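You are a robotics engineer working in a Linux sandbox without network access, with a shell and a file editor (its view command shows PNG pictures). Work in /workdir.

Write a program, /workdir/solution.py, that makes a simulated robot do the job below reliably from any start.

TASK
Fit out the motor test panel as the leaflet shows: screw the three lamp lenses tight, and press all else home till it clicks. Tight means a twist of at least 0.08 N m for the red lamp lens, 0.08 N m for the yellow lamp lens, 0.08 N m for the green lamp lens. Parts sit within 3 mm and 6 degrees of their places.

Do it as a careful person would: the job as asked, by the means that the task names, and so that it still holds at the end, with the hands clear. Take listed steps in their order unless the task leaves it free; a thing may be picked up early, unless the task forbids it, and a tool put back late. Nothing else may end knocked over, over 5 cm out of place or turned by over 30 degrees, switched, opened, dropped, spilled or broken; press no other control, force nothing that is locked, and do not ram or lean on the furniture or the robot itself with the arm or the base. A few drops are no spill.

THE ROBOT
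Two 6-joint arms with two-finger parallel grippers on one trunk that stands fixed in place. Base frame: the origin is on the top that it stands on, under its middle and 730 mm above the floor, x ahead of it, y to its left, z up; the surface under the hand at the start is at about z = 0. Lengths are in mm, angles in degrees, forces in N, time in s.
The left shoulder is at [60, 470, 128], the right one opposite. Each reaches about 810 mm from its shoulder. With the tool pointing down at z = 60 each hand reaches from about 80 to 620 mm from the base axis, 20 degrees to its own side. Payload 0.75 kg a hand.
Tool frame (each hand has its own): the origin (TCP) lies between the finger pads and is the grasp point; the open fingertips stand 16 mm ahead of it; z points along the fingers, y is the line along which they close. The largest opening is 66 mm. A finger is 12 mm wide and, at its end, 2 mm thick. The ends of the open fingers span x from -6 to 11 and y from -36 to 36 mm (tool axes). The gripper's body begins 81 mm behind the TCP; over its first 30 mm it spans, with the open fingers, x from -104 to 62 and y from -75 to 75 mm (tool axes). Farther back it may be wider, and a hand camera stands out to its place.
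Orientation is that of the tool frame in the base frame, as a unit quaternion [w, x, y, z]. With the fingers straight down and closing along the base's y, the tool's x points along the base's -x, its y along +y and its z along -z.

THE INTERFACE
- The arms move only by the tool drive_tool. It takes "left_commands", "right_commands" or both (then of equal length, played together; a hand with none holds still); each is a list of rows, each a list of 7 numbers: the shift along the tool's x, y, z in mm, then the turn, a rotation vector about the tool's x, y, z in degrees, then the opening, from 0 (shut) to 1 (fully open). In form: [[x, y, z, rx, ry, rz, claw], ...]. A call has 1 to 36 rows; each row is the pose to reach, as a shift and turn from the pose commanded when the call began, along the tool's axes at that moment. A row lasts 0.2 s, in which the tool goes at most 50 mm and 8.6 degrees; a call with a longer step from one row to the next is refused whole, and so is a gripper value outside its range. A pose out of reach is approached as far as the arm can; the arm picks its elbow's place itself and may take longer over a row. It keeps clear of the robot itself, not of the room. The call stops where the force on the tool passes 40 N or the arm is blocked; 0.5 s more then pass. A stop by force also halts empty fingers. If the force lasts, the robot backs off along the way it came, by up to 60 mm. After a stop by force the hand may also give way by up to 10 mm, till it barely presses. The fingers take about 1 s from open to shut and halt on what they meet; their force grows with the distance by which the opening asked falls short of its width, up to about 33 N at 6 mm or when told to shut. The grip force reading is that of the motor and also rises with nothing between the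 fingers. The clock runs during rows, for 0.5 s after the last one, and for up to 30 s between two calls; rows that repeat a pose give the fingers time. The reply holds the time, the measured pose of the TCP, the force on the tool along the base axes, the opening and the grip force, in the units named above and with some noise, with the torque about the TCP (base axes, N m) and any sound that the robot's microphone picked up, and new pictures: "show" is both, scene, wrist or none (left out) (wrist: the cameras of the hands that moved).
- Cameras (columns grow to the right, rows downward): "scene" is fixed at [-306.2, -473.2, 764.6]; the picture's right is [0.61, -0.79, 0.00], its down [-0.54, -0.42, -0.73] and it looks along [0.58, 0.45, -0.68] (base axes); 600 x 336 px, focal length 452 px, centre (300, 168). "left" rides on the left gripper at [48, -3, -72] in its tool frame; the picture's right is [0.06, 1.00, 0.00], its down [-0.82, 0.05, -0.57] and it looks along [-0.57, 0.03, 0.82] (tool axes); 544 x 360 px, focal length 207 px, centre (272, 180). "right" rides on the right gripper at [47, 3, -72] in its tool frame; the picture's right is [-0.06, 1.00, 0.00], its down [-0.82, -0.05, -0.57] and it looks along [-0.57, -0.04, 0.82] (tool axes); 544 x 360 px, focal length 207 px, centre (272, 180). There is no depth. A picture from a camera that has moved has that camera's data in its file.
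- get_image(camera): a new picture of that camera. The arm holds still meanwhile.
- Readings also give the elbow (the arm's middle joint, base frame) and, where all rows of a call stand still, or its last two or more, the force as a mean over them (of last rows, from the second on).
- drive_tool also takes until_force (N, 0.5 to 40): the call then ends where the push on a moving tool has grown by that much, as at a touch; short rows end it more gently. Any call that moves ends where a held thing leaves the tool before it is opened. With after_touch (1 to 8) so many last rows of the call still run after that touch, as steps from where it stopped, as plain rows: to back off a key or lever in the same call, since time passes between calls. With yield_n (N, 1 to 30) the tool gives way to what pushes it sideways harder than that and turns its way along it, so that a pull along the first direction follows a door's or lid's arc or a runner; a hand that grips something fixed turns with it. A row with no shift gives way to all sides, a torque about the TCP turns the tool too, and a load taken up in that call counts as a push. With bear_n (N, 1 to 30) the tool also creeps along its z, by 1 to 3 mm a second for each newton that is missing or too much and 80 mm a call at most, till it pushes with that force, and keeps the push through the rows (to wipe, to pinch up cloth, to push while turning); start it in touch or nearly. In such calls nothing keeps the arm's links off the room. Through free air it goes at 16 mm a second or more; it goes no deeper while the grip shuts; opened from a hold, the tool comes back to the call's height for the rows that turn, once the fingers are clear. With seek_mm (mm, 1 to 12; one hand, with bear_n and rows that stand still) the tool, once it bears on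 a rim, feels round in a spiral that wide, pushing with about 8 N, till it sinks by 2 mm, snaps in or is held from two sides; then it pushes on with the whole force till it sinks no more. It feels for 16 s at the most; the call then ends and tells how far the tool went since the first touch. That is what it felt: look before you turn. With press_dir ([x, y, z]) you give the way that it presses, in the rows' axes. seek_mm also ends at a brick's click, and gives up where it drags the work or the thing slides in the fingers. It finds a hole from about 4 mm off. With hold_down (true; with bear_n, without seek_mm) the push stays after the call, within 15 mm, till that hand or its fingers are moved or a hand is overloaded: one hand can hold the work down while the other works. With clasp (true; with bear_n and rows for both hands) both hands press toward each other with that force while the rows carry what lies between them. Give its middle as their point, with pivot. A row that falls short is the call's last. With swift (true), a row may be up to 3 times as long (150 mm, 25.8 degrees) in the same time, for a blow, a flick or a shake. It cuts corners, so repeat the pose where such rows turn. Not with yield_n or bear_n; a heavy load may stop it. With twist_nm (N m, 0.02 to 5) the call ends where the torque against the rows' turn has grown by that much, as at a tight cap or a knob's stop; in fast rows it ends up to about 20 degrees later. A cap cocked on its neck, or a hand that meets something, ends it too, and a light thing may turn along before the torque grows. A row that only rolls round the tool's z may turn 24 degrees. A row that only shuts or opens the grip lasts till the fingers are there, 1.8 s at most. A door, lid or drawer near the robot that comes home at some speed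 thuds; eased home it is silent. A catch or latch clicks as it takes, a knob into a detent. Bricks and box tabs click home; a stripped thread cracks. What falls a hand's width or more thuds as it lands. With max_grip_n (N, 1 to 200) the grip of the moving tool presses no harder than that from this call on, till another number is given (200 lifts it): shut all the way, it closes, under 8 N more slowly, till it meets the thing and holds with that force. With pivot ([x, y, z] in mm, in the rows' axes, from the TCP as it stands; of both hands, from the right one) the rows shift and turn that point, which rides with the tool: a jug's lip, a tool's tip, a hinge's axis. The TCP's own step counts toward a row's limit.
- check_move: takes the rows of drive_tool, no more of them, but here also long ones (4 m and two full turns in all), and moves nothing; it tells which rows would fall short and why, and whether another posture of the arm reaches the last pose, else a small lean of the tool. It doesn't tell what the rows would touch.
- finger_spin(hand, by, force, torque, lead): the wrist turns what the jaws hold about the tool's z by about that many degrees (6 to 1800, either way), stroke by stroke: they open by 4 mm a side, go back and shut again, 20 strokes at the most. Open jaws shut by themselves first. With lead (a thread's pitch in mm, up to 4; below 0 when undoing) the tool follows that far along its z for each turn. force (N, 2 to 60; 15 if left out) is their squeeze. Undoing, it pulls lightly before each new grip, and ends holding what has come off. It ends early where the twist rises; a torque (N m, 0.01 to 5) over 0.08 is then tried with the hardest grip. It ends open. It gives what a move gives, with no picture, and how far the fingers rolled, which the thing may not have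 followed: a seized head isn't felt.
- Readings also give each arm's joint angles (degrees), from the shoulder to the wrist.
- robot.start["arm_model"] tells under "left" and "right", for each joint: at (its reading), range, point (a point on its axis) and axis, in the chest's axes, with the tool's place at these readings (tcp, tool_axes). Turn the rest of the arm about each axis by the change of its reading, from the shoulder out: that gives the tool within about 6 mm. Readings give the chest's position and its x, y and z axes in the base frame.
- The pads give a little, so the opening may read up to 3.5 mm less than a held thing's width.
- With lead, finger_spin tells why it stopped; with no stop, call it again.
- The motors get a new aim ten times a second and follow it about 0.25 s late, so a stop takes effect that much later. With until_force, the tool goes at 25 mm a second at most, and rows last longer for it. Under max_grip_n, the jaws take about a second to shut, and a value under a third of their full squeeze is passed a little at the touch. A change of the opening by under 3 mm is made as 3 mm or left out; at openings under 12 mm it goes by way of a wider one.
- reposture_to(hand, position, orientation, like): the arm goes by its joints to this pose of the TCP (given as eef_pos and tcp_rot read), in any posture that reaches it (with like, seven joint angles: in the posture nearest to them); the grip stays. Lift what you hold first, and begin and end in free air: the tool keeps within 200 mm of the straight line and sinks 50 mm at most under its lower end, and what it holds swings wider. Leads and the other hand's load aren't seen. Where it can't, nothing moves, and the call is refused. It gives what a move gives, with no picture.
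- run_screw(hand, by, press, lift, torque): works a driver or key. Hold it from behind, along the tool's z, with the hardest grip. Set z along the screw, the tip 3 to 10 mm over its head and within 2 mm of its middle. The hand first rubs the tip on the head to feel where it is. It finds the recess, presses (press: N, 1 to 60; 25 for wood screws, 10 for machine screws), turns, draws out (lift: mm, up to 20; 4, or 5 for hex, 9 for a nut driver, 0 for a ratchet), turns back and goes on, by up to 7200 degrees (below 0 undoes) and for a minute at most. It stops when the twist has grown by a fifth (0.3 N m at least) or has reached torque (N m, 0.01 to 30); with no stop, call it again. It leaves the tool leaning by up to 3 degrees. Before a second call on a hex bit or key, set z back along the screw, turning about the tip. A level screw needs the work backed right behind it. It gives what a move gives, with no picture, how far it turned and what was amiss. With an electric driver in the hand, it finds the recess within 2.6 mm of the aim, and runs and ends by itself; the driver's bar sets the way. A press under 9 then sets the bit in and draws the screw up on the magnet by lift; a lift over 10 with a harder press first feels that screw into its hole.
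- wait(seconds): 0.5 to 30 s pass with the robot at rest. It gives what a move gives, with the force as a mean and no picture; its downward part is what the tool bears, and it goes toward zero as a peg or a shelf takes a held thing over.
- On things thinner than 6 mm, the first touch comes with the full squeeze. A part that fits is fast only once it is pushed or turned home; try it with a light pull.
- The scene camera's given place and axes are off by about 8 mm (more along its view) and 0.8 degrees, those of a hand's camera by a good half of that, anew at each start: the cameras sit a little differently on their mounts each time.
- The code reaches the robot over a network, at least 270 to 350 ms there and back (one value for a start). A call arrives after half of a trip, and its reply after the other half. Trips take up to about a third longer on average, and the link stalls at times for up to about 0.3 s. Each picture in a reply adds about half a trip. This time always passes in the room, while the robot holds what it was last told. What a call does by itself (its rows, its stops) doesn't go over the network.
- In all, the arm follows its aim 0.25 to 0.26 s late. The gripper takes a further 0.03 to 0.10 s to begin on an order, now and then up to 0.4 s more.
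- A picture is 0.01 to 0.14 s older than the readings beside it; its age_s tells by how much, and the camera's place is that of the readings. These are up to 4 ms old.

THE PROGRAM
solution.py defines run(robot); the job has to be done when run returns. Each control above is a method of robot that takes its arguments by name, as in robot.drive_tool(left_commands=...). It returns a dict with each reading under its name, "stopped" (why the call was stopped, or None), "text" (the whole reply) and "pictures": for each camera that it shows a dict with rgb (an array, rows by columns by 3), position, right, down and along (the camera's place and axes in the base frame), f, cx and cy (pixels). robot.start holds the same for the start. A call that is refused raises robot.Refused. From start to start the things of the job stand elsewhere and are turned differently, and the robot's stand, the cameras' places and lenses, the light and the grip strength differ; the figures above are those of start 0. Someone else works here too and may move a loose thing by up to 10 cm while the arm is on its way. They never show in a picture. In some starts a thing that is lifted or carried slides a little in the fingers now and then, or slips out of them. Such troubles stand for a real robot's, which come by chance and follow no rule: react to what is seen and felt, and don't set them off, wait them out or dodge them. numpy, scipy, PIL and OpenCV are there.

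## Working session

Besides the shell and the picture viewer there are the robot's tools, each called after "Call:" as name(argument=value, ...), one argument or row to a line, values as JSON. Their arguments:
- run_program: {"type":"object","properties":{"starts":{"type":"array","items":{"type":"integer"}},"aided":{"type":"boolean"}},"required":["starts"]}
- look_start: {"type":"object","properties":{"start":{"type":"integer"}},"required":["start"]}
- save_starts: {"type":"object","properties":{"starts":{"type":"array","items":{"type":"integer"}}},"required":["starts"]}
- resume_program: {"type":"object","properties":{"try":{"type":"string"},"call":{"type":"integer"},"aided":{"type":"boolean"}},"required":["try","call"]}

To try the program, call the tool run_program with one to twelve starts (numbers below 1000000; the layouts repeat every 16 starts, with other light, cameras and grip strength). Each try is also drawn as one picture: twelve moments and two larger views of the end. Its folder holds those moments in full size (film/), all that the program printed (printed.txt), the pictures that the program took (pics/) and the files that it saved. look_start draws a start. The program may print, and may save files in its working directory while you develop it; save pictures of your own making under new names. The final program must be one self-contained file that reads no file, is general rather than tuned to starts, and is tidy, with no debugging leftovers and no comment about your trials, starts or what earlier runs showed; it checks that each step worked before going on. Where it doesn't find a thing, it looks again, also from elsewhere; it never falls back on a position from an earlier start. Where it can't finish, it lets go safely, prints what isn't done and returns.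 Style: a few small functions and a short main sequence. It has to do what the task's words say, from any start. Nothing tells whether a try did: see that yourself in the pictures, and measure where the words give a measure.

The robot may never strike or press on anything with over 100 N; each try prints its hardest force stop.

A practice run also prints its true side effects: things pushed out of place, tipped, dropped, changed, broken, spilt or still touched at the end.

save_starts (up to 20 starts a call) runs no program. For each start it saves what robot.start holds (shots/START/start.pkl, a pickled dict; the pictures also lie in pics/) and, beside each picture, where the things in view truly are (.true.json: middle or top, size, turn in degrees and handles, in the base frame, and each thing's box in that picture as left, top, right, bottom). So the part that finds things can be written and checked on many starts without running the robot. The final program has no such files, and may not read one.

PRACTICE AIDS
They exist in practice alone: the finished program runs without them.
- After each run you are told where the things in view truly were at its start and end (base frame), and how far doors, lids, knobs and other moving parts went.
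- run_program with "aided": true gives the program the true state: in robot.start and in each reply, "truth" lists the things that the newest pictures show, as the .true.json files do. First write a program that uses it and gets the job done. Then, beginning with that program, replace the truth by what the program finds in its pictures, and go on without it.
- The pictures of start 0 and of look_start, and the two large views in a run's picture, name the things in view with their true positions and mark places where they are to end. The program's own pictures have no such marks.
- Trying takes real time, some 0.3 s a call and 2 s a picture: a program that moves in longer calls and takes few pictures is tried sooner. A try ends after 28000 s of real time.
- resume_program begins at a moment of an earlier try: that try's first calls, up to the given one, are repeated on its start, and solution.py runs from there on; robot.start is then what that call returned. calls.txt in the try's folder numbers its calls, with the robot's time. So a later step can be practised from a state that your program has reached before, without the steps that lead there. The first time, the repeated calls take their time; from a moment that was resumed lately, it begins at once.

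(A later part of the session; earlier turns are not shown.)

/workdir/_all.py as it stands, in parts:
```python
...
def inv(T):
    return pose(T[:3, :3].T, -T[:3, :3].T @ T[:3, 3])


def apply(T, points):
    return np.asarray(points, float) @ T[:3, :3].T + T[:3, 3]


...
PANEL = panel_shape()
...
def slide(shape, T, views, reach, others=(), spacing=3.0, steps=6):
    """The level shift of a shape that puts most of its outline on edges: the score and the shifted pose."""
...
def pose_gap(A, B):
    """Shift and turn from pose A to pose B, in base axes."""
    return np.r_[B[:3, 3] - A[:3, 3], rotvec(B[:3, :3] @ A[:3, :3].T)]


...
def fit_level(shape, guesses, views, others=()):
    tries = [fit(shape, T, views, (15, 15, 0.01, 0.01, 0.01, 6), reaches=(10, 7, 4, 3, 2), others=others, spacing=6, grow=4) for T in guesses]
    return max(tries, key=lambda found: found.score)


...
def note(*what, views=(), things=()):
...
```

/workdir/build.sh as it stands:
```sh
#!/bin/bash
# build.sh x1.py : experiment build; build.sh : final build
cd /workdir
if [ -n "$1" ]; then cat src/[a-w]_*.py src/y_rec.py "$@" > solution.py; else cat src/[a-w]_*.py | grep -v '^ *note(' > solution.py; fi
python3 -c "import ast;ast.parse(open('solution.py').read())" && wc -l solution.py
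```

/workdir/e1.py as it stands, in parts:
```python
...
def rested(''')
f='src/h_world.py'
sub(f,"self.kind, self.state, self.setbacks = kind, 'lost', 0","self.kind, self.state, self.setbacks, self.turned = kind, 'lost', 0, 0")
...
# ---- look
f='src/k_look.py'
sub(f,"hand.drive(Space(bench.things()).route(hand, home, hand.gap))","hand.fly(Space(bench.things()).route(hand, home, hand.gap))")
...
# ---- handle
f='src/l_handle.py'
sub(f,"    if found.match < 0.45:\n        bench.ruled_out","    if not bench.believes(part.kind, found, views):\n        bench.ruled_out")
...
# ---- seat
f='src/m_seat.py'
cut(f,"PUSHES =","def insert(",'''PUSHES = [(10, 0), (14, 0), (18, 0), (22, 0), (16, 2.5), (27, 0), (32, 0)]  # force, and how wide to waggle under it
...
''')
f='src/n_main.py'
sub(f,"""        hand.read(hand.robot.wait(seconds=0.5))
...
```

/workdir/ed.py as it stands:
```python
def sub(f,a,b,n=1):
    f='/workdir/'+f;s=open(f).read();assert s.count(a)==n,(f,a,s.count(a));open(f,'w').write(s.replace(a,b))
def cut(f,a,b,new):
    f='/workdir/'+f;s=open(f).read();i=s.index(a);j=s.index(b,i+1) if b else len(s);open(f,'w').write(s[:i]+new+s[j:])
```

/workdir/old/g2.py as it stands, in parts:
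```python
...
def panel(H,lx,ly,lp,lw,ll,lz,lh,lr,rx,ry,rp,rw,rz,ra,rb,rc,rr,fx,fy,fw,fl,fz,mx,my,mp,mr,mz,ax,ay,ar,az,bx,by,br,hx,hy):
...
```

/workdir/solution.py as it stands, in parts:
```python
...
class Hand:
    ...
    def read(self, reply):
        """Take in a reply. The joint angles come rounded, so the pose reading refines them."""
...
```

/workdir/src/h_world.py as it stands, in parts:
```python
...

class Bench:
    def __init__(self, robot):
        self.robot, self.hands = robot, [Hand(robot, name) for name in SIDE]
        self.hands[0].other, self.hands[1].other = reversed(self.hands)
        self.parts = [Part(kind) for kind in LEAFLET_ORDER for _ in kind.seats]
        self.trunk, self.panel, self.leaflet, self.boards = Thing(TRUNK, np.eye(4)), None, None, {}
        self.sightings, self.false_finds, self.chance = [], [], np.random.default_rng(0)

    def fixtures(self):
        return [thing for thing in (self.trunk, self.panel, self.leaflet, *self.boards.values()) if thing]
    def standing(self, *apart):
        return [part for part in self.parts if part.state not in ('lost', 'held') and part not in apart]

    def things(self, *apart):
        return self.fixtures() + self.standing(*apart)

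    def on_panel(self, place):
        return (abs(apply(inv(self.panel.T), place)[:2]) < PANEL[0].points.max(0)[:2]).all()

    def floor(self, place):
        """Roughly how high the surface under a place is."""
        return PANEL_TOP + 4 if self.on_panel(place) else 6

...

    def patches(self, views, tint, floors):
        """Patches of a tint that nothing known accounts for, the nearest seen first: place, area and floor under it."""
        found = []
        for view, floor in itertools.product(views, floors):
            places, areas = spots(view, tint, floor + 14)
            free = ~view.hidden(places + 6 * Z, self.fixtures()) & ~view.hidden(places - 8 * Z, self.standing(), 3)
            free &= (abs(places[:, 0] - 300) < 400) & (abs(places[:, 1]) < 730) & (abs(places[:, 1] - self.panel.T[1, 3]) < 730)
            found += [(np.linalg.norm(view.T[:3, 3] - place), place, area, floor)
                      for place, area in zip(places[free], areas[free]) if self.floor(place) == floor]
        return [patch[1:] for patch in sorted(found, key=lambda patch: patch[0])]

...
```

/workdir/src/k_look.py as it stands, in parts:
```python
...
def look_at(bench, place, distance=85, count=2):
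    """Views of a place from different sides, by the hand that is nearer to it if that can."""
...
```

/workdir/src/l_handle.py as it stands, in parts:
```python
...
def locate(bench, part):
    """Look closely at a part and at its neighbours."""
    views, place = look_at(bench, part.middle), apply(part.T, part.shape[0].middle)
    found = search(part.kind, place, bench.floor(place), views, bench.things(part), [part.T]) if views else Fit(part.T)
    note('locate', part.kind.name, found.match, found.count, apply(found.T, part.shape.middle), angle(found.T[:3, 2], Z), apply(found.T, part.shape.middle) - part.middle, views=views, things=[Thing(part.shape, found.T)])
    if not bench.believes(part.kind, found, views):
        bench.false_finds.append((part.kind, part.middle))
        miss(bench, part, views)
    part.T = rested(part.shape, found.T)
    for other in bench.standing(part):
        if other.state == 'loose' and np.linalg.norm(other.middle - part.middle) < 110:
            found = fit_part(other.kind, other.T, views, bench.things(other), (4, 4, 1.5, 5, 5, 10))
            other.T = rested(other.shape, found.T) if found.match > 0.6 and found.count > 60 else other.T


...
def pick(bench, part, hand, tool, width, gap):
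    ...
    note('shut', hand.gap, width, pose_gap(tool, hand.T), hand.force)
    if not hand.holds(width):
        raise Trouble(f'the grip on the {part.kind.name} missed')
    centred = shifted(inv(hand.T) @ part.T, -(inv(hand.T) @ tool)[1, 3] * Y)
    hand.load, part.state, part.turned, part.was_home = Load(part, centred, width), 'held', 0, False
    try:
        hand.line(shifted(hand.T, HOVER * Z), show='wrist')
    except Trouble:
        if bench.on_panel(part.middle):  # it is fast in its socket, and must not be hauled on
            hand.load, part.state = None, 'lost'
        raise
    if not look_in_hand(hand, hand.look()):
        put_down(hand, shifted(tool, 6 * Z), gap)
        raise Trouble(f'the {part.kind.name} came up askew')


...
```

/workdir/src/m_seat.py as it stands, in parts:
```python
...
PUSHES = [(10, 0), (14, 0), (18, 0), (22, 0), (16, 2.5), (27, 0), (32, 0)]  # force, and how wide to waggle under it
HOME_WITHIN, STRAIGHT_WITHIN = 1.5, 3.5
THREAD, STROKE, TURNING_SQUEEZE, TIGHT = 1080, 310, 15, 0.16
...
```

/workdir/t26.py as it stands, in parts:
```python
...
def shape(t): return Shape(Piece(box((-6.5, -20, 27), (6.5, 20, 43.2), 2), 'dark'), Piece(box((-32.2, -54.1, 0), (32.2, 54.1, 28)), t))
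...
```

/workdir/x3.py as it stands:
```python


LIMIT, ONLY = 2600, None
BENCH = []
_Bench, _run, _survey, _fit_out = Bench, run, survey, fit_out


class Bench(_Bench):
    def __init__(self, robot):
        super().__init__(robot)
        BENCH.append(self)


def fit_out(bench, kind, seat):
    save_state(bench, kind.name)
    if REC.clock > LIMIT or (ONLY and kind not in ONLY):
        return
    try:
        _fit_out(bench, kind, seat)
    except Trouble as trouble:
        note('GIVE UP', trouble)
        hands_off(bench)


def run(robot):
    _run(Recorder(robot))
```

```bash
cd /workdir; python - <<'E'
from ed import *
sub('src/h_world.py',"""    def patches(self, views, tint, floors):""","""    def follow_boards(self, views):
        \"\"\"The boards are loose too. Keep up with one that shows well in these views, and with what lies on it.\"\"\"
        for board in self.boards.values():
            others = [thing for thing in self.things() if thing is not board]
            found = fit_level(board.shape, [board.T, slide(board.shape, board.T, views, 24, others, 9)[1]], views, others)
            if found.count > 100 and found.match > 0.72 and np.linalg.norm(pose_gap(board.T, found.T)) > 2.5:
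                note('BOARD MOVED', pose_gap(board.T, found.T), found.match, found.count)
                for part in self.standing():
                    if part.state == 'loose' and is_over(board, part.middle):
                        part.T = found.T @ inv(board.T) @ part.T
                board.T = found.T

    def patches(self, views, tint, floors):""")
sub('src/h_world.py',"""    def on_panel(self, place):
        return (abs(apply(inv(self.panel.T), place)[:2]) < PANEL[0].points.max(0)[:2]).all()

""","")
sub('src/h_world.py',"""class Bench:
    def __init__""","""def is_over(thing, place):
    \"\"\"Whether a place lies over the panel or over a board.\"\"\"
    return (abs(apply(inv(thing.T), place)[:2]) < thing.shape[0].points.max(0)[:2]).all()


class Bench:
    def __init__""")
sub('src/h_world.py',"self.on_panel(place)","is_over(self.panel, place)")
sub('src/k_look.py',"bench.on_panel(part.middle)","is_over(bench.panel, part.middle)")
sub('src/l_handle.py',"bench.on_panel(part.middle)","is_over(bench.panel, part.middle)")
sub('src/n_main.py',"bench.on_panel(part.middle)","is_over(bench.panel, part.middle)")
sub('src/l_handle.py',"""    views, place = look_at(bench, part.middle), apply(part.T, part.shape[0].middle)
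""","""    views = look_at(bench, part.middle)
    bench.follow_boards(views)
    place = apply(part.T, part.shape[0].middle)
""")
sub('src/m_seat.py',"HOME_WITHIN, STRAIGHT_WITHIN = 1.5, 3.5","HOME_WITHIN, STRAIGHT_WITHIN = 1.5, 2.5")
E
grep -n on_panel src/*.py
f(){ awk -v a=$2 -v b=$3 '$1>=a && $1<=b' runs/016_start$1/notes.txt | grep -v " find \| tinted " | cut -c1-230; }; f 96 208 250; echo; f 96 446 486; echo ...; f 97 138 200
```

```text
210 567s HOME fuse
212 574s locate fuse 0.70 266 [148.29 329.12 7.06] 90.13 [-1.04 -0.71 -0.76]
212 574s take 1.54 left [153.25 328.75 20.09] 15.00 13.50 29.50
213 581s last look 0.71 118 [-0.07 0.02 0.85]
215 585s at grip [0.03 0.2 0.4 -0.06 0.28 -0.32] [-2.7 0.5 -2.5]
216 586s shut 12.70 13.50 [0.62 0.27 0.55 -0.1 0.26 -0.15] [-1.7 1.8 0.1]
217 588s in hand 0.58 0.59 73 0.58 75 [-0.27 -0.06 -0.05 0.03 1.26 -0.15] [0.2 -0.06 -0.81 0.17 1.37 -0.54]
217 588s deliver 0.12 True [285.71 160.99 61.51] 5.82 29.50
218 592s in hand 0.52 0.50 73 0.50 75 [-0.01 -0.15 0.02 0.18 0.39 0.54] [0.13 -0.19 -0.18 0.21 0.69 0.54]
218 592s panel 0.95 209 [-0.17 0.16 -0.07]
219 594s above [0.24 0.18 13.21 0.13 0.29 -0.13] [-1.5 0.5 -1.7]
221 598s feel 0 [0.69 -0.05 6.31 0.01 -0.04 0.1 ] [2.3 -3.6 13.2]
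222 603s feel 1.50 [0.62 -0.07 5.93 0.11 0.04 0.22] [-3.2 3.6 8.1]
223 605s push 10 [0.51 -0.11 4.73 -0.05 -0.04 0.33] [2.8 -3.8 14.7]
224 607s push 14 [0.44 -0.09 4.29 -0.23 -0.18 0.39] [6.2 -8.3 19.6]
225 608s push 18 [0.31 -0.07 4.29 -0.36 -0.27 0.34] [4.1 -6.8 25.1]
226 610s push 22 [0.35 0.02 4.17 -0.38 -0.38 0.46] [6.2 -7.7 27.8]
227 615s push 16 [0.35 -0.02 3.84 -0.24 -0.08 0.35] [0.7 -2.5 19.6]
228 617s push 27 [0.2 0.06 2.95 -0.43 -0.27 0.46] [4. -7.1 29.2]
229 619s push 32 [0.17 0.76 0.71 -0.54 -0.32 0.25] [2.8 -7.6 32. ]
234 630s panel 0.77 232 [0.13 -0.19 0.39]
234 630s over seat fuse 0.74 261 [0.34 -0.12 5.57] 6.68
234 630s TROUBLE the fuse is not in its socket
238 638s locate fuse 0.77 227 [282.34 162.22 52.71] 81.13 [0.31 -0.06 -0.87]
239 641s from above 0.84 374 0.36 [282.4 52.17 -0.14 -0.2 -0. 0.19] [282.1 52.4 0. 0. 0. 0.21]
239 641s take 0.09 left [284.18 162.22 63.62] 8.87 13.50 29.50
240 645s last look 0.76 124 [-0.63 0.08 1.63]
242 649s at grip [0.24 1.12 -1.01 0.03 0.18 -0.12] [1. -4.2 -0.4]
243 650s shut 13.00 13.50 [0.03 0.84 -0.92 -0.08 0.25 0.06] [0.1 -1.8 0.4]
244 653s in hand 0.56 0.55 90 0.54 96 [0.63 -0.02 0.4 0.22 0.79 -1.26] [0.81 -0.08 -0.05 0.13 1.11 -1.05]
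244 653s deliver 0.40 True [285.75 161.86 57.1 ] 3.74 29.50
245 655s in hand 0.53 0.54 94 0.54 95 [-0.16 -0.03 0.06 0.34 1.87 0.37] [0.02 -0.09 -0.24 0.15 2.24 0.36]
245 655s panel 0.97 197 [-0.07 0.26 -0.03]
248 661s above [-0.31 -0.22 11.56 -0.17 0.1 -0.1 ] [-0.8 0.3 -0.5]
250 665s feel 0 [-0.33 -0.12 6.62 -0.19 -0.1 0.11] [0.5 -1.1 7.1]

448 1140s put down [0.16 0.28 0.34 -0.45 0.05 -0.07] [0.8 5.2 -2.4]
452 1149s locate yellow lamp lens 0.80 138 [119.91 -221.13 14.45] 93.47 [-0.23 0.7 0.7 ]
452 1149s take 1.58 right [119.58 -209.26 20.75] 38.47 27 43.00
453 1153s last look 0.88 53 [-0.27 -0.42 0.48]
455 1157s at grip [-0.44 -0.43 -1.1 -0.34 -0.28 -0.22] [-0.4 -4.9 -2. ]
456 1158s shut 25.60 27 [-0.34 -0.31 -1. -0.29 -0.04 -0.07] [0.6 1.2 -0.4]
457 1160s in hand 0.74 0.73 49 0.76 47 [0.06 -0.29 0.07 -0.59 0.44 1.03] [-0.26 0.07 0.81 0.39 0.03 -0.31]
457 1160s deliver 0.89 True [206.12 48.09 60.99] 54.56 43.00
458 1166s in hand 0.75 0.74 48 0.85 47 [-0.08 -0.13 0.01 -0.43 0.45 0.54] [-0.66 -0.08 0.99 -0.15 0.22 0.18]
458 1166s panel 0.47 173 [-0.6 -0.66 -0.57]
459 1170s from above 0.67 244 1.08 [282.59 52.63 1.7 1.25 -0.69 0.05] [282.06 52.45 0. 0. 0. 0.23]
465 1185s above [-0.37 -0.01 10.57 0.19 0.2 -0.1 ] [0.1 -0.1 -1.7]
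467 1189s feel 0 [0.05 0.62 6.13 0.22 -0.06 -0. ] [1.4 5.5 6.2]
472 1208s panel 0.84 218 [-0.39 0.33 -0.26]
472 1208s over seat yellow lamp lens 0.09 36 [1.06 0.74 -0.8 ] 0.29
472 1208s TROUBLE the yellow lamp lens is not in its socket
478 1226s locate yellow lamp lens 0.91 79 [215.38 57.97 52.32] 17.89 [4.3 5.05 3.51]
479 1229s from above 0.83 224 0.37 [281.73 52.26 -0.13 -0.1 -0.03 0.21] [282.03 52.4 0. 0. 0. 0.22]
479 1229s take 0.15 left [215.21 57.78 60.07] 17.89 27 43.00
480 1235s last look 0.94 41 [0.23 -0.52 -0.61]
482 1239s at grip [-0.67 0.79 0.24 0.08 0.14 -0.25] [0.6 -1.7 -0.9]
483 1241s shut 25.00 27 [-0.17 0.62 0.34 0.17 0.04 0.21] [-1.2 1.9 -0.2]
484 1243s in hand 0.74 0.77 43 0.74 45 [-0.1 -0.12 -0.03 0.63 0.36 0.11] [0.5 -0.14 -0.84 0.18 0.05 -0.1 ]
484 1243s deliver 0.00 True [211.08 49.95 57.58] 0.91 43.00
485 1247s in hand 0.77 0.82 45 0.89 47 [0.04 0.12 0.05 -0.11 0.63 -0.18] [1.29 0.03 -1.43 -1.16 -0.21 -0.29]
485 1247s panel 0.63 139 [-0.13 -0.08 1.19]
...
139 394s in hand 0.62 0.44 105 0.45 115 [-0.07 -0.01 -0.02 -0.09 0.49 -0.29] [0.31 -0.12 -1.03 -0.04 0.17 -0.34]
139 394s panel 0.86 353 [0.09 -0.2 0.42]
145 405s above [0.8 -0.44 13.63 -0.14 -0.09 -0.09] [-2. 1.8 -0.5]
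147 409s feel 0 [1.6 -0.22 6.35 -0.32 -0.15 -0.41] [6.5 -5.8 10.4]
148 414s feel 1.50 [1.3 -0.14 5.28 -0.15 -0.11 -0.11] [9.6 -9. 14.5]
149 416s push 10 [1.21 -0.1 5.04 -0.17 -0.2 -0.23] [1.3 4. 15. ]
150 417s push 14 [0.74 -0.29 3.5 -0.2 -0.25 -0.32] [-2. 5. 16.6]
151 419s push 18 [0.84 0.04 2.86 -0.32 -0.29 -0.14] [-0.8 6.7 22. ]
152 421s push 22 [0.84 0.04 2.86 -0.32 -0.29 -0.14] [-0.6 5. 27. ]
153 426s push 16 [0.87 0.06 2.53 -0.29 -0.11 -0.22] [-2.3 7.6 18.4]
154 428s push 27 [1. -0.2 0.93 -0.45 -0.25 -0.17] [3.8 -3.2 32. ]
155 429s push 32 [1.15 -0.14 -1.75 -0.46 -0.32 -0.03] [-1. 2.8 32.7]
161 447s panel 0.92 304 [-0.1 0.5 0.06]
161 447s over seat fuse 0.60 260 [0.18 0.31 4.61] 7.50
161 447s TROUBLE the fuse is not in its socket
165 458s locate fuse 0.60 252 [281.91 33.38 50.37] 81.59 [0.66 -0.08 -2.25]
166 460s from above 0.88 363 1.00 [279.64 -4.71 0.07 0.06 0.24 -0.52] [280.67 -4.85 0. 0. 0. -0.6 ]
166 460s take 0.11 right [283.83 33.39 61.27] 8.41 13.50 29.50
167 464s last look 0.61 145 [-0.32 -0.42 1.65]
172 473s at grip [0.16 0.25 -2.59 -0.12 0.07 -0.03] [4.2 7.5 -0.7]
173 475s shut 12.70 13.50 [0.05 0.2 -2.52 -0.11 0.07 -0.02] [2. 2.4 0.3]
174 477s in hand 0.35 0.35 148 0.37 151 [-0.27 -0.04 -0.14 0.24 0.23 0.42] [0.3 -0.09 -1.02 -0.17 0.57 0.4 ]
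174 477s deliver 100 False [283.32 33. 59.39] 8.57 21.50
175 480s in hand 0.35 0.35 149 0.37 151 [0.04 0.07 -0.05 0.59 -0.65 -0.03] [0.63 0.02 -0.94 0.07 0.16 -0.09]
180 490s put down [-0.28 0.24 1.78 0.26 0.07 -0.24] [-3.8 -9.3 -6.4]
182 493s TROUBLE the fuse could only be put back
186 503s locate fuse 0.62 300 [280.34 33.26 54.06] 81.21 [-0.07 0.02 0.26]
187 506s from above 0.88 361 1.12 [279.71 -5.2 1.18 0.02 0.23 -0.47] [280.72 -4.85 0. 0. 0. -0.59]
187 506s take 0.13 left [282.19 33.26 64.97] 8.79 13.50 29.50
189 514s last look 0.75 143 [-0.07 0.3 1.04]
191 518s at grip [-0.53 0.22 0.03 -0.11 -0.16 -0.13] [-1. 0.9 -1. ]
192 520s shut 12.70 13.50 [-0.53 0.22 0.03 -0.11 -0.16 -0.13] [1.1 -2.2 1. ]
193 522s in hand 0.47 0.47 83 0.46 84 [0.69 0.02 0.31 0.13 -0.35 -0.69] [0.63 0.05 0.43 -0. -0.37 -0.87]
193 522s deliver 0.05 True [284.61 33.25 58.46] 0.91 29.50
194 524s in hand 0.48 0.49 82 0.50 82 [-0.06 0.14 0.01 0.11 0.63 -0.42] [-0.15 0.1 -0.11 0.12 1.39 -0.37]
194 524s panel 0.96 301 [-0.01 -0.03 0.04]
195 526s above [0.05 0.28 11.24 0.06 0.1 0.09] [2.5 -3.9 0. ]
197 530s feel 0 [0.44 0.23 5.97 -0.07 -0.15 0.33] [2.8 -4.2 9.7]
198 532s push 10 [0.32 0.25 5.13 -0.05 -0.13 0.3 ] [1.5 -3.5 12.3]
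199 534s > drive_tool heard: snap
199 534s push 14 [-0.08 0.23 1.06 0.16 0.09 0.43] [5.5 -9.2 15.9]
```

```bash
cd /workdir; ./build.sh; python - <<'E'
import re,ast
s=open('/workdir/solution.py').read()
t=ast.parse(s)
names=set()
for n in ast.walk(t):
    if isinstance(n,(ast.FunctionDef,ast.ClassDef)): names.add(n.name)
    if isinstance(n,ast.Name) and isinstance(n.ctx,ast.Store): names.add(n.id)
    if isinstance(n,ast.Attribute) and isinstance(n.ctx,ast.Store): names.add(n.attr)
    if isinstance(n,ast.arg): names.add(n.arg)
print([n for n in sorted(names) if len(re.findall(r'\b%s\b'%n,s))<2])
print(max(map(len,s.split('\n'))), sum(len(l)>140 for l in s.split('\n')))
print([(n.name,n.end_lineno-n.lineno+1) for n in ast.walk(t) if isinstance(n,ast.FunctionDef) and n.end_lineno-n.lineno>21])
E
grep -n "note\b" solution.py; ./build.sh x3.py
```

```text
1736 solution.py
[]
155 23
[('outline', 25), ('fit', 29), ('look_in_hand', 27), ('pick', 29)]
1894 solution.py
```

Call:
run_program(
  starts=[106,107,108,109,110,111,115,117,118,119],
  aided=true,
)

```text
start 106: the program ran to its end; ended at 1286 s after 533 calls; force stops 2, the hardest at 40 N; side effects: none; picture: runs/017_start106/film.png
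truly, at the start (base frame, mm): cartridge fuse middle [253.0, 438.0, 16.0], turned -95.0 degrees; cartridge fuse middle [219.0, 505.0, 16.0], turned -169.0 degrees; cartridge fuse middle [435.0, 574.0, 7.0], turned 32.0 degrees; fuse cover middle [355.0, 511.0, 31.0], turned -65.0 degrees; black capacitor middle [394.0, 363.0, 27.0], turned 158.0 degrees; white capacitor middle [197.0, 645.0, 15.0], turned -46.0 degrees; link plug middle [365.0, -259.0, 16.0], turned -105.0 degrees; link plug middle [324.0, -94.0, 16.0], turned 168.0 degrees; link plug middle [430.0, -135.0, 16.0], turned -61.0 degrees; orange relay middle [250.0, -215.0, 26.0], turned 2.0 degrees; blue timer middle [475.0, -192.0, 17.0], turned -109.0 degrees; red lamp lens middle [403.0, -15.0, 17.0], turned -89.0 degrees; yellow lamp lens middle [517.0, -41.0, 13.0], turned 96.0 degrees; green lamp lens middle [517.0, -236.0, 13.0], turned -79.0 degrees; relay board middle [335.0, -145.0, 10.0], turned -90.0 degrees; test panel middle [330.0, 150.0, 26.0], turned -90.0 degrees
truly, at the end (base frame, mm): cartridge fuse middle [330.0, 260.0, 48.0], turned -90.0 degrees; cartridge fuse middle [330.0, 224.0, 48.0], turned -90.0 degrees; cartridge fuse middle [330.0, 188.0, 48.0], turned -90.0 degrees; fuse cover middle [330.0, 224.0, 54.0], turned -90.0 degrees; black capacitor middle [402.0, 255.0, 62.0], turned 79.0 degrees; white capacitor middle [402.0, 195.0, 58.0], turned -167.0 degrees; link plug middle [330.0, 115.0, 49.0], turned -90.0 degrees; link plug middle [330.0, 80.0, 49.0], turned -90.0 degrees; link plug middle [330.0, 45.0, 49.0], turned -90.0 degrees; orange relay middle [402.0, 115.0, 62.0], turned -90.0 degrees; blue timer middle [402.0, 49.0, 63.0], turned -90.0 degrees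; red lamp lens middle [258.0, 225.0, 50.0], turned 114.0 degrees; yellow lamp lens middle [258.0, 150.0, 50.0], turned -2.0 degrees; green lamp lens middle [258.0, 75.0, 50.0], turned 144.0 degrees; fuse board middle [315.0, 457.0, 12.0], turned -86.0 degrees; test panel middle [330.0, 150.0, 26.0], turned -90.0 degrees
All parts are home and the lenses are tight.

start 107: the program ran to its end; ended at 1386 s after 547 calls; force stops 0; side effects: none; picture: runs/017_start107/film.png
truly, at the start (base frame, mm): cartridge fuse middle [288.0, 499.0, 7.0], turned -49.0 degrees; cartridge fuse middle [344.0, 398.0, 16.0], turned 176.0 degrees; cartridge fuse middle [233.0, 250.0, 16.0], turned 20.0 degrees; fuse cover middle [459.0, 408.0, 29.0], turned -139.0 degrees; black capacitor middle [514.0, 266.0, 18.0], turned 158.0 degrees; white capacitor middle [252.0, 429.0, 24.0], turned -1.0 degrees; link plug middle [338.0, -154.0, 16.0], turned 132.0 degrees; link plug middle [265.0, -372.0, 9.0], turned -90.0 degrees; link plug middle [310.0, -120.0, 9.0], turned 87.0 degrees; orange relay middle [255.0, -291.0, 26.0], turned -13.0 degrees; blue timer middle [435.0, -290.0, 26.0], turned -56.0 degrees; red lamp lens middle [254.0, -113.0, 13.0], turned 179.0 degrees; yellow lamp lens middle [465.0, -361.0, 13.0], turned -96.0 degrees; green lamp lens middle [146.0, -172.0, 13.0], turned 106.0 degrees; test panel middle [330.0, 50.0, 26.0], turned -90.0 degrees; relay board middle [335.0, -245.0, 10.0], turned -90.0 degrees
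truly, at the end (base frame, mm): cartridge fuse middle [329.0, 88.0, 48.0], turned 90.0 degrees; cartridge fuse middle [329.0, 124.0, 49.0], turned 90.0 degrees; cartridge fuse middle [329.0, 160.0, 48.0], turned 90.0 degrees; fuse cover middle [330.0, 124.0, 54.0], turned -90.0 degrees; black capacitor middle [401.0, 156.0, 63.0], turned -33.0 degrees; white capacitor middle [402.0, 95.0, 58.0], turned 179.0 degrees; link plug middle [330.0, 15.0, 49.0], turned -90.0 degrees; link plug middle [330.0, -20.0, 49.0], turned -91.0 degrees; link plug middle [330.0, -55.0, 49.0], turned -90.0 degrees; orange relay middle [402.0, 15.0, 61.0], turned -90.0 degrees; blue timer middle [402.0, -50.0, 63.0], turned -90.0 degrees; red lamp lens middle [258.0, 125.0, 50.0], turned 132.0 degrees; yellow lamp lens middle [258.0, 50.0, 50.0], turned -37.0 degrees; green lamp lens middle [258.0, -25.0, 50.0], turned 123.0 degrees; fuse board middle [329.0, 341.0, 12.0], turned -93.0 degrees; relay board middle [335.0, -245.0, 10.0], turned -90.0 degrees
the left hand was stopped: stopped in row 6 (left hand): the held thing left the tool; the commanded pose is now the measured one; trying again
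the left hand was stopped: stopped in row 6 (left hand): the held thing left the tool; the commanded pose is now the measured one; trying again
All parts are home and the lenses are tight.

start 108: the program ran to its end; ended at 1338 s after 550 calls; force stops 0; side effects: none; picture: runs/017_start108/film.png
truly, at the start (base frame, mm): cartridge fuse middle [226.0, 287.0, 16.0], turned 89.0 degrees; cartridge fuse middle [411.0, 151.0, 7.0], turned 79.0 degrees; cartridge fuse middle [405.0, 285.0, 16.0], turned -156.0 degrees; fuse cover middle [445.0, 422.0, 27.0], turned -68.0 degrees; black capacitor middle [233.0, 347.0, 27.0], turned 156.0 degrees; white capacitor middle [229.0, 213.0, 24.0], turned 73.0 degrees; link plug middle [381.0, -161.0, 11.0], turned 90.0 degrees; link plug middle [326.0, -199.0, 16.0], turned 107.0 degrees; link plug middle [216.0, -303.0, 9.0], turned 174.0 degrees; orange relay middle [245.0, -205.0, 26.0], turned 80.0 degrees; blue timer middle [476.0, -324.0, 17.0], turned -97.0 degrees; red lamp lens middle [285.0, -401.0, 22.0], turned -154.0 degrees; yellow lamp lens middle [233.0, -457.0, 12.0], turned 168.0 degrees; green lamp lens middle [355.0, -295.0, 22.0], turned 87.0 degrees; relay board middle [335.0, -295.0, 10.0], turned -90.0 degrees; test panel middle [330.0, 0.0, 26.0], turned -90.0 degrees
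truly, at the end (base frame, mm): cartridge fuse middle [330.0, 38.0, 48.0], turned 90.0 degrees; cartridge fuse middle [329.0, 110.0, 48.0], turned -90.0 degrees; cartridge fuse middle [329.0, 74.0, 48.0], turned 90.0 degrees; fuse cover middle [330.0, 74.0, 54.0], turned -90.0 degrees; black capacitor middle [402.0, 106.0, 62.0], turned 117.0 degrees; white capacitor middle [402.0, 45.0, 58.0], turned 78.0 degrees; link plug middle [330.0, -105.0, 49.0], turned -90.0 degrees; link plug middle [330.0, -35.0, 49.0], turned -91.0 degrees; link plug middle [330.0, -70.0, 49.0], turned -90.0 degrees; orange relay middle [402.0, -35.0, 61.0], turned -90.0 degrees; blue timer middle [402.0, -101.0, 63.0], turned -90.0 degrees; red lamp lens middle [258.0, 75.0, 50.0], turned -108.0 degrees; yellow lamp lens middle [258.0, 0.0, 50.0], turned -31.0 degrees; green lamp lens middle [258.0, -75.0, 50.0], turned 123.0 degrees; fuse board middle [335.0, 295.0, 12.0], turned -90.0 degrees; relay board middle [335.0, -295.0, 10.0], turned -90.0 degrees
All parts are home and the lenses are tight.

start 109: the program ran to its end; ended at 1477 s after 597 calls; force stops 1, the hardest at 40 N; side effects: none; picture: runs/017_start109/film.png
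truly, at the start (base frame, mm): cartridge fuse middle [313.0, 479.0, 7.0], turned -74.0 degrees; cartridge fuse middle [155.0, 230.0, 12.0], turned -85.0 degrees; cartridge fuse middle [267.0, 233.0, 16.0], turned 145.0 degrees; fuse cover middle [345.0, 390.0, 31.0], turned -90.0 degrees; black capacitor middle [92.0, 319.0, 18.0], turned -29.0 degrees; white capacitor middle [455.0, 275.0, 15.0], turned -149.0 degrees; link plug middle [180.0, -386.0, 7.0], turned 100.0 degrees; link plug middle [269.0, -182.0, 16.0], turned -73.0 degrees; link plug middle [294.0, -264.0, 16.0], turned 152.0 degrees; orange relay middle [387.0, -118.0, 17.0], turned 80.0 degrees; blue timer middle [161.0, -214.0, 24.0], turned 177.0 degrees; red lamp lens middle [363.0, -449.0, 13.0], turned 175.0 degrees; yellow lamp lens middle [175.0, -274.0, 22.0], turned -55.0 degrees; green lamp lens middle [402.0, -277.0, 17.0], turned 77.0 degrees; relay board middle [280.0, -250.0, 10.0], turned -93.0 degrees; test panel middle [280.0, 50.0, 26.0], turned -90.0 degrees
truly, at the end (base frame, mm): cartridge fuse middle [279.0, 160.0, 48.0], turned -90.0 degrees; cartridge fuse middle [279.0, 88.0, 48.0], turned -90.0 degrees; cartridge fuse middle [279.0, 124.0, 48.0], turned 90.0 degrees; fuse cover middle [280.0, 124.0, 54.0], turned 90.0 degrees; black capacitor middle [352.0, 155.0, 62.0], turned 27.0 degrees; white capacitor middle [352.0, 95.0, 58.0], turned -28.0 degrees; link plug middle [280.0, -55.0, 49.0], turned -89.0 degrees; link plug middle [280.0, -20.0, 49.0], turned -90.0 degrees; link plug middle [280.0, 15.0, 49.0], turned -90.0 degrees; orange relay middle [352.0, 15.0, 61.0], turned -90.0 degrees; blue timer middle [352.0, -50.0, 63.0], turned -90.0 degrees;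 red lamp lens middle [208.0, 125.0, 50.0], turned 149.0 degrees; yellow lamp lens middle [208.0, 50.0, 50.0], turned -22.0 degrees; green lamp lens middle [208.0, -25.0, 50.0], turned 159.0 degrees; fuse board middle [285.0, 345.0, 12.0], turned -90.0 degrees; relay board middle [280.0, -250.0, 10.0], turned -93.0 degrees
the fuse cover has slid in the fingers; trying again
the right hand was stopped: a pose is out of reach; trying again
the green lamp lens is not where it was; trying again
All parts are home and the lenses are tight.

start 110: the program ran to its end; ended at 1689 s after 663 calls; force stops 1, the hardest at 40 N; side effects: none; picture: runs/017_start110/film.png
truly, at the start (base frame, mm): cartridge fuse middle [297.0, 287.0, 16.0], turned -167.0 degrees; cartridge fuse middle [253.0, 489.0, 16.0], turned -155.0 degrees; cartridge fuse middle [243.0, 325.0, 16.0], turned 151.0 degrees; fuse cover middle [442.0, 407.0, 31.0], turned 172.0 degrees; black capacitor middle [390.0, 484.0, 27.0], turned -68.0 degrees; white capacitor middle [333.0, 486.0, 24.0], turned -27.0 degrees; link plug middle [250.0, -253.0, 16.0], turned -83.0 degrees; link plug middle [458.0, -153.0, 9.0], turned 21.0 degrees; orange relay middle [475.0, -297.0, 21.0], turned -31.0 degrees; blue timer middle [465.0, -208.0, 22.0], turned 0.0 degrees; red lamp lens middle [209.0, -78.0, 13.0], turned 1.0 degrees; yellow lamp lens middle [354.0, -150.0, 22.0], turned -149.0 degrees; green lamp lens middle [332.0, -225.0, 22.0], turned -99.0 degrees; test panel middle [330.0, 100.0, 26.0], turned -90.0 degrees; relay board middle [335.0, -195.0, 10.0], turned -90.0 degrees; fuse board middle [347.0, 392.0, 12.0], turned -91.0 degrees
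truly, at the end (base frame, mm): cartridge fuse middle [329.0, 138.0, 48.0], turned -90.0 degrees; fuse cover middle [330.0, 174.0, 54.0], turned 90.0 degrees; white capacitor middle [402.0, 145.0, 58.0], turned 179.0 degrees; link plug middle [330.0, 65.0, 49.0], turned -90.0 degrees; link plug middle [330.0, -5.0, 49.0], turned -90.0 degrees; link plug middle [330.0, 30.0, 49.0], turned -90.0 degrees; orange relay middle [402.0, 64.0, 61.0], turned -90.0 degrees; blue timer middle [402.0, -1.0, 63.0], turned -90.0 degrees; red lamp lens middle [258.0, 175.0, 50.0], turned 12.0 degrees; yellow lamp lens middle [258.0, 100.0, 50.0], turned -124.0 degrees; green lamp lens middle [258.0, 25.0, 50.0], turned -105.0 degrees; fuse board middle [347.0, 393.0, 12.0], turned -91.0 degrees; relay board middle [335.0, -195.0, 10.0], turned -90.0 degrees; test panel middle [330.0, 100.0, 26.0], turned -90.0 degrees
the orange relay does not go in; trying again
the fuse is not in its socket; trying again
the fuse is not in its socket; trying again
the link plug is not where it was; trying again
All parts are home and the lenses are tight.

start 111: the program ran to its end; ended at 1336 s after 570 calls; force stops 0; side effects: none; picture: runs/017_start111/film.png
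truly, at the start (base frame, mm): cartridge fuse middle [325.0, 304.0, 16.0], turned -170.0 degrees; cartridge fuse middle [197.0, 302.0, 7.0], turned 123.0 degrees; cartridge fuse middle [215.0, 355.0, 13.0], turned -75.0 degrees; fuse cover middle [460.0, 381.0, 29.0], turned -1.0 degrees; black capacitor middle [279.0, 375.0, 27.0], turned -163.0 degrees; white capacitor middle [497.0, 319.0, 15.0], turned 9.0 degrees; link plug middle [359.0, -227.0, 16.0], turned 130.0 degrees; link plug middle [399.0, -332.0, 16.0], turned -96.0 degrees; link plug middle [456.0, -333.0, 9.0], turned -7.0 degrees; orange relay middle [319.0, -315.0, 26.0], turned -100.0 degrees; blue timer middle [240.0, -205.0, 26.0], turned 85.0 degrees; red lamp lens middle [234.0, -370.0, 22.0], turned -70.0 degrees; yellow lamp lens middle [154.0, -266.0, 13.0], turned -110.0 degrees; green lamp lens middle [303.0, -226.0, 22.0], turned 141.0 degrees; test panel middle [330.0, 0.0, 26.0], turned -90.0 degrees; relay board middle [335.0, -295.0, 10.0], turned -90.0 degrees
truly, at the end (base frame, mm): cartridge fuse middle [329.0, 110.0, 48.0], turned -90.0 degrees; cartridge fuse middle [329.0, 38.0, 48.0], turned 90.0 degrees; cartridge fuse middle [329.0, 74.0, 48.0], turned -90.0 degrees; fuse cover middle [330.0, 74.0, 54.0], turned -90.0 degrees; black capacitor middle [402.0, 105.0, 62.0], turned 87.0 degrees; white capacitor middle [402.0, 45.0, 58.0], turned 44.0 degrees; link plug middle [330.0, -70.0, 49.0], turned -91.0 degrees; link plug middle [330.0, -35.0, 49.0], turned -90.0 degrees; link plug middle [330.0, -105.0, 49.0], turned -90.0 degrees; orange relay middle [402.0, -35.0, 61.0], turned -90.0 degrees; blue timer middle [402.0, -100.0, 63.0], turned -90.0 degrees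; red lamp lens middle [258.0, 75.0, 50.0], turned -53.0 degrees; yellow lamp lens middle [258.0, 0.0, 50.0], turned -64.0 degrees; green lamp lens middle [258.0, -75.0, 50.0], turned 138.0 degrees; fuse board middle [335.0, 303.0, 12.0], turned -90.0 degrees; relay board middle [335.0, -295.0, 10.0], turned -90.0 degrees
the fuse could only be put back; trying again
All parts are home and the lenses are tight.

start 115: the program ran to its end; ended at 1272 s after 503 calls; force stops 1, the hardest at 40 N; side effects: none; picture: runs/017_start115/film.png
truly, at the start (base frame, mm): cartridge fuse middle [372.0, 208.0, 16.0], turned 2.0 degrees; cartridge fuse middle [270.0, 429.0, 13.0], turned 175.0 degrees; cartridge fuse middle [257.0, 318.0, 16.0], turned 134.0 degrees; fuse cover middle [386.0, 372.0, 31.0], turned -76.0 degrees; black capacitor middle [251.0, 255.0, 27.0], turned -34.0 degrees; white capacitor middle [415.0, 246.0, 24.0], turned 126.0 degrees; link plug middle [277.0, -309.0, 16.0], turned -161.0 degrees; link plug middle [408.0, -328.0, 16.0], turned 58.0 degrees; link plug middle [472.0, -429.0, 7.0], turned -4.0 degrees; orange relay middle [219.0, -258.0, 25.0], turned -174.0 degrees; blue timer middle [345.0, -264.0, 26.0], turned 16.0 degrees; red lamp lens middle [251.0, -383.0, 22.0], turned 168.0 degrees; yellow lamp lens middle [288.0, -241.0, 22.0], turned -141.0 degrees; green lamp lens middle [445.0, -258.0, 22.0], turned -134.0 degrees; test panel middle [330.0, 0.0, 26.0], turned -90.0 degrees; fuse board middle [358.0, 304.0, 12.0], turned -89.0 degrees
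truly, at the end (base frame, mm): cartridge fuse middle [329.0, 110.0, 49.0], turned -90.0 degrees; cartridge fuse middle [329.0, 74.0, 48.0], turned -90.0 degrees; cartridge fuse middle [329.0, 38.0, 48.0], turned -90.0 degrees; fuse cover middle [330.0, 74.0, 54.0], turned -90.0 degrees; black capacitor middle [402.0, 105.0, 62.0], turned 74.0 degrees; white capacitor middle [402.0, 45.0, 58.0], turned 180.0 degrees; link plug middle [330.0, -105.0, 49.0], turned -91.0 degrees; link plug middle [330.0, -35.0, 49.0], turned -90.0 degrees; orange relay middle [402.0, -35.0, 61.0], turned -90.0 degrees; blue timer middle [401.0, -101.0, 63.0], turned -90.0 degrees; red lamp lens middle [258.0, 75.0, 50.0], turned -142.0 degrees; relay board middle [341.0, -309.0, 10.0], turned -84.0 degrees; fuse board middle [358.0, 304.0, 12.0], turned -89.0 degrees
the right hand was stopped: stopped in row 5 (right hand): the force on the tool passed its limit at 40 N (the readings are from after the stop); the commanded pose is now the measured one; trying again
All parts are home and the lenses are tight.

start 117: the program ran to its end; ended at 1266 s after 503 calls; force stops 2, the hardest at 40 N; side effects: none; picture: runs/017_start117/film.png
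truly, at the start (base frame, mm): cartridge fuse middle [437.0, 331.0, 7.0], turned 19.0 degrees; cartridge fuse middle [286.0, 445.0, 16.0], turned -31.0 degrees; cartridge fuse middle [240.0, 310.0, 20.0], turned -90.0 degrees; fuse cover middle [380.0, 428.0, 31.0], turned -7.0 degrees; black capacitor middle [308.0, 259.0, 18.0], turned -91.0 degrees; white capacitor middle [198.0, 495.0, 24.0], turned -21.0 degrees; link plug middle [324.0, -269.0, 26.0], turned 98.0 degrees; link plug middle [212.0, -292.0, 16.0], turned -26.0 degrees; link plug middle [417.0, -269.0, 7.0], turned 81.0 degrees; orange relay middle [306.0, -204.0, 26.0], turned 88.0 degrees; blue timer middle [151.0, -223.0, 22.0], turned 175.0 degrees; red lamp lens middle [287.0, -89.0, 22.0], turned -153.0 degrees; yellow lamp lens middle [409.0, -187.0, 17.0], turned 152.0 degrees; green lamp lens middle [276.0, -329.0, 13.0], turned 170.0 degrees; test panel middle [280.0, 100.0, 26.0], turned -90.0 degrees; relay board middle [285.0, -195.0, 10.0], turned -90.0 degrees
truly, at the end (base frame, mm): cartridge fuse middle [280.0, 210.0, 48.0], turned -94.0 degrees; cartridge fuse middle [279.0, 174.0, 48.0], turned -90.0 degrees; cartridge fuse middle [279.0, 138.0, 48.0], turned -90.0 degrees; fuse cover middle [280.0, 174.0, 54.0], turned -90.0 degrees; black capacitor middle [352.0, 205.0, 62.0], turned 32.0 degrees; white capacitor middle [352.0, 145.0, 58.0], turned 97.0 degrees; link plug middle [280.0, 65.0, 49.0], turned 90.0 degrees; link plug middle [280.0, 30.0, 49.0], turned -90.0 degrees; link plug middle [280.0, -5.0, 49.0], turned -90.0 degrees; orange relay middle [352.0, 64.0, 62.0], turned -90.0 degrees; blue timer middle [352.0, 0.0, 63.0], turned -90.0 degrees; red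 lamp lens middle [208.0, 175.0, 50.0], turned -171.0 degrees; yellow lamp lens middle [208.0, 100.0, 50.0], turned -177.0 degrees; green lamp lens middle [208.0, 25.0, 50.0], turned 158.0 degrees; fuse board middle [285.0, 395.0, 12.0], turned -90.0 degrees; relay board middle [285.0, -195.0, 10.0], turned -90.0 degrees
All parts are home and the lenses are tight.

start 118: the program ran to its end; ended at 1281 s after 521 calls; force stops 1, the hardest at 40 N; side effects: none; picture: runs/017_start118/film.png
truly, at the start (base frame, mm): cartridge fuse middle [214.0, 227.0, 16.0], turned -177.0 degrees; cartridge fuse middle [288.0, 343.0, 16.0], turned 29.0 degrees; cartridge fuse middle [188.0, 287.0, 12.0], turned -105.0 degrees; fuse cover middle [373.0, 412.0, 31.0], turned -58.0 degrees; black capacitor middle [348.0, 190.0, 27.0], turned 39.0 degrees; white capacitor middle [207.0, 360.0, 24.0], turned 52.0 degrees; link plug middle [425.0, -355.0, 7.0], turned 135.0 degrees; link plug middle [306.0, -184.0, 16.0], turned 133.0 degrees; link plug middle [310.0, -312.0, 16.0], turned -139.0 degrees; orange relay middle [224.0, -438.0, 17.0], turned -19.0 degrees; blue timer middle [182.0, -328.0, 26.0], turned 145.0 degrees; red lamp lens middle [409.0, -409.0, 13.0], turned -171.0 degrees; yellow lamp lens middle [316.0, -404.0, 22.0], turned -143.0 degrees; green lamp lens middle [148.0, -150.0, 12.0], turned -17.0 degrees; test panel middle [280.0, 0.0, 26.0], turned -90.0 degrees; relay board middle [285.0, -295.0, 10.0], turned -90.0 degrees
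truly, at the end (base frame, mm): cartridge fuse middle [279.0, 109.0, 48.0], turned 90.0 degrees; cartridge fuse middle [279.0, 73.0, 48.0], turned -90.0 degrees; cartridge fuse middle [279.0, 37.0, 48.0], turned 90.0 degrees; fuse cover middle [279.0, 73.0, 54.0], turned -90.0 degrees; black capacitor middle [351.0, 104.0, 62.0], turned 58.0 degrees; white capacitor middle [351.0, 44.0, 58.0], turned -161.0 degrees; link plug middle [279.0, -71.0, 49.0], turned -90.0 degrees; link plug middle [279.0, -106.0, 49.0], turned -90.0 degrees; link plug middle [279.0, -36.0, 49.0], turned -91.0 degrees; orange relay middle [351.0, -36.0, 62.0], turned -90.0 degrees; blue timer middle [351.0, -100.0, 63.0], turned -90.0 degrees; red lamp lens middle [207.0, 74.0, 50.0], turned -83.0 degrees; yellow lamp lens middle [207.0, -1.0, 50.0], turned 175.0 degrees; green lamp lens middle [207.0, -76.0, 50.0], turned 88.0 degrees; fuse board middle [317.0, 299.0, 12.0], turned -87.0 degrees; relay board middle [284.0, -295.0, 10.0], turned -90.0 degrees
the orange relay is not where it was; trying again
the green lamp lens was stopped over its seat; trying again
All parts are home and the lenses are tight.

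start 119: the program ran to its end; ended at 1277 s after 535 calls; force stops 0; side effects: none; picture: runs/017_start119/film.png
truly, at the start (base frame, mm): cartridge fuse middle [294.0, 151.0, 7.0], turned -87.0 degrees; cartridge fuse middle [242.0, 277.0, 16.0], turned -95.0 degrees; cartridge fuse middle [211.0, 421.0, 7.0], turned -54.0 degrees; fuse cover middle [315.0, 388.0, 31.0], turned 36.0 degrees; black capacitor middle [170.0, 233.0, 18.0], turned 176.0 degrees; white capacitor middle [546.0, 366.0, 15.0], turned 38.0 degrees; link plug middle [213.0, -240.0, 9.0], turned 178.0 degrees; link plug middle [352.0, -249.0, 16.0], turned -100.0 degrees; link plug middle [420.0, -319.0, 16.0], turned -74.0 degrees; orange relay middle [230.0, -368.0, 26.0], turned -72.0 degrees; blue timer middle [316.0, -371.0, 40.0], turned -94.0 degrees; red lamp lens middle [333.0, -189.0, 22.0], turned 52.0 degrees; yellow lamp lens middle [327.0, -316.0, 22.0], turned 22.0 degrees; green lamp lens middle [304.0, -244.0, 22.0], turned -16.0 degrees; test panel middle [330.0, 0.0, 26.0], turned -90.0 degrees; relay board middle [330.0, -297.0, 10.0], turned -94.0 degrees
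truly, at the end (base frame, mm): cartridge fuse middle [330.0, 74.0, 48.0], turned -90.0 degrees; cartridge fuse middle [330.0, 38.0, 48.0], turned -90.0 degrees; cartridge fuse middle [330.0, 110.0, 48.0], turned -90.0 degrees; fuse cover middle [330.0, 74.0, 54.0], turned -90.0 degrees; black capacitor middle [402.0, 106.0, 62.0], turned -163.0 degrees; white capacitor middle [402.0, 45.0, 58.0], turned 162.0 degrees; link plug middle [330.0, -70.0, 49.0], turned -90.0 degrees; link plug middle [330.0, -105.0, 49.0], turned -90.0 degrees; link plug middle [330.0, -35.0, 49.0], turned -90.0 degrees; orange relay middle [402.0, -35.0, 61.0], turned -90.0 degrees; blue timer middle [402.0, -100.0, 63.0], turned -90.0 degrees; red lamp lens middle [258.0, 75.0, 50.0], turned 66.0 degrees; yellow lamp lens middle [258.0, 0.0, 50.0], turned 71.0 degrees; green lamp lens middle [258.0, -75.0, 50.0], turned 1.0 degrees; relay board middle [330.0, -297.0, 10.0], turned -94.0 degrees; fuse board middle [335.0, 295.0, 12.0], turned -90.0 degrees
the grip on the fuse missed; trying again
the fuse is not where it was; trying again
All parts are home and the lenses are tight.
```

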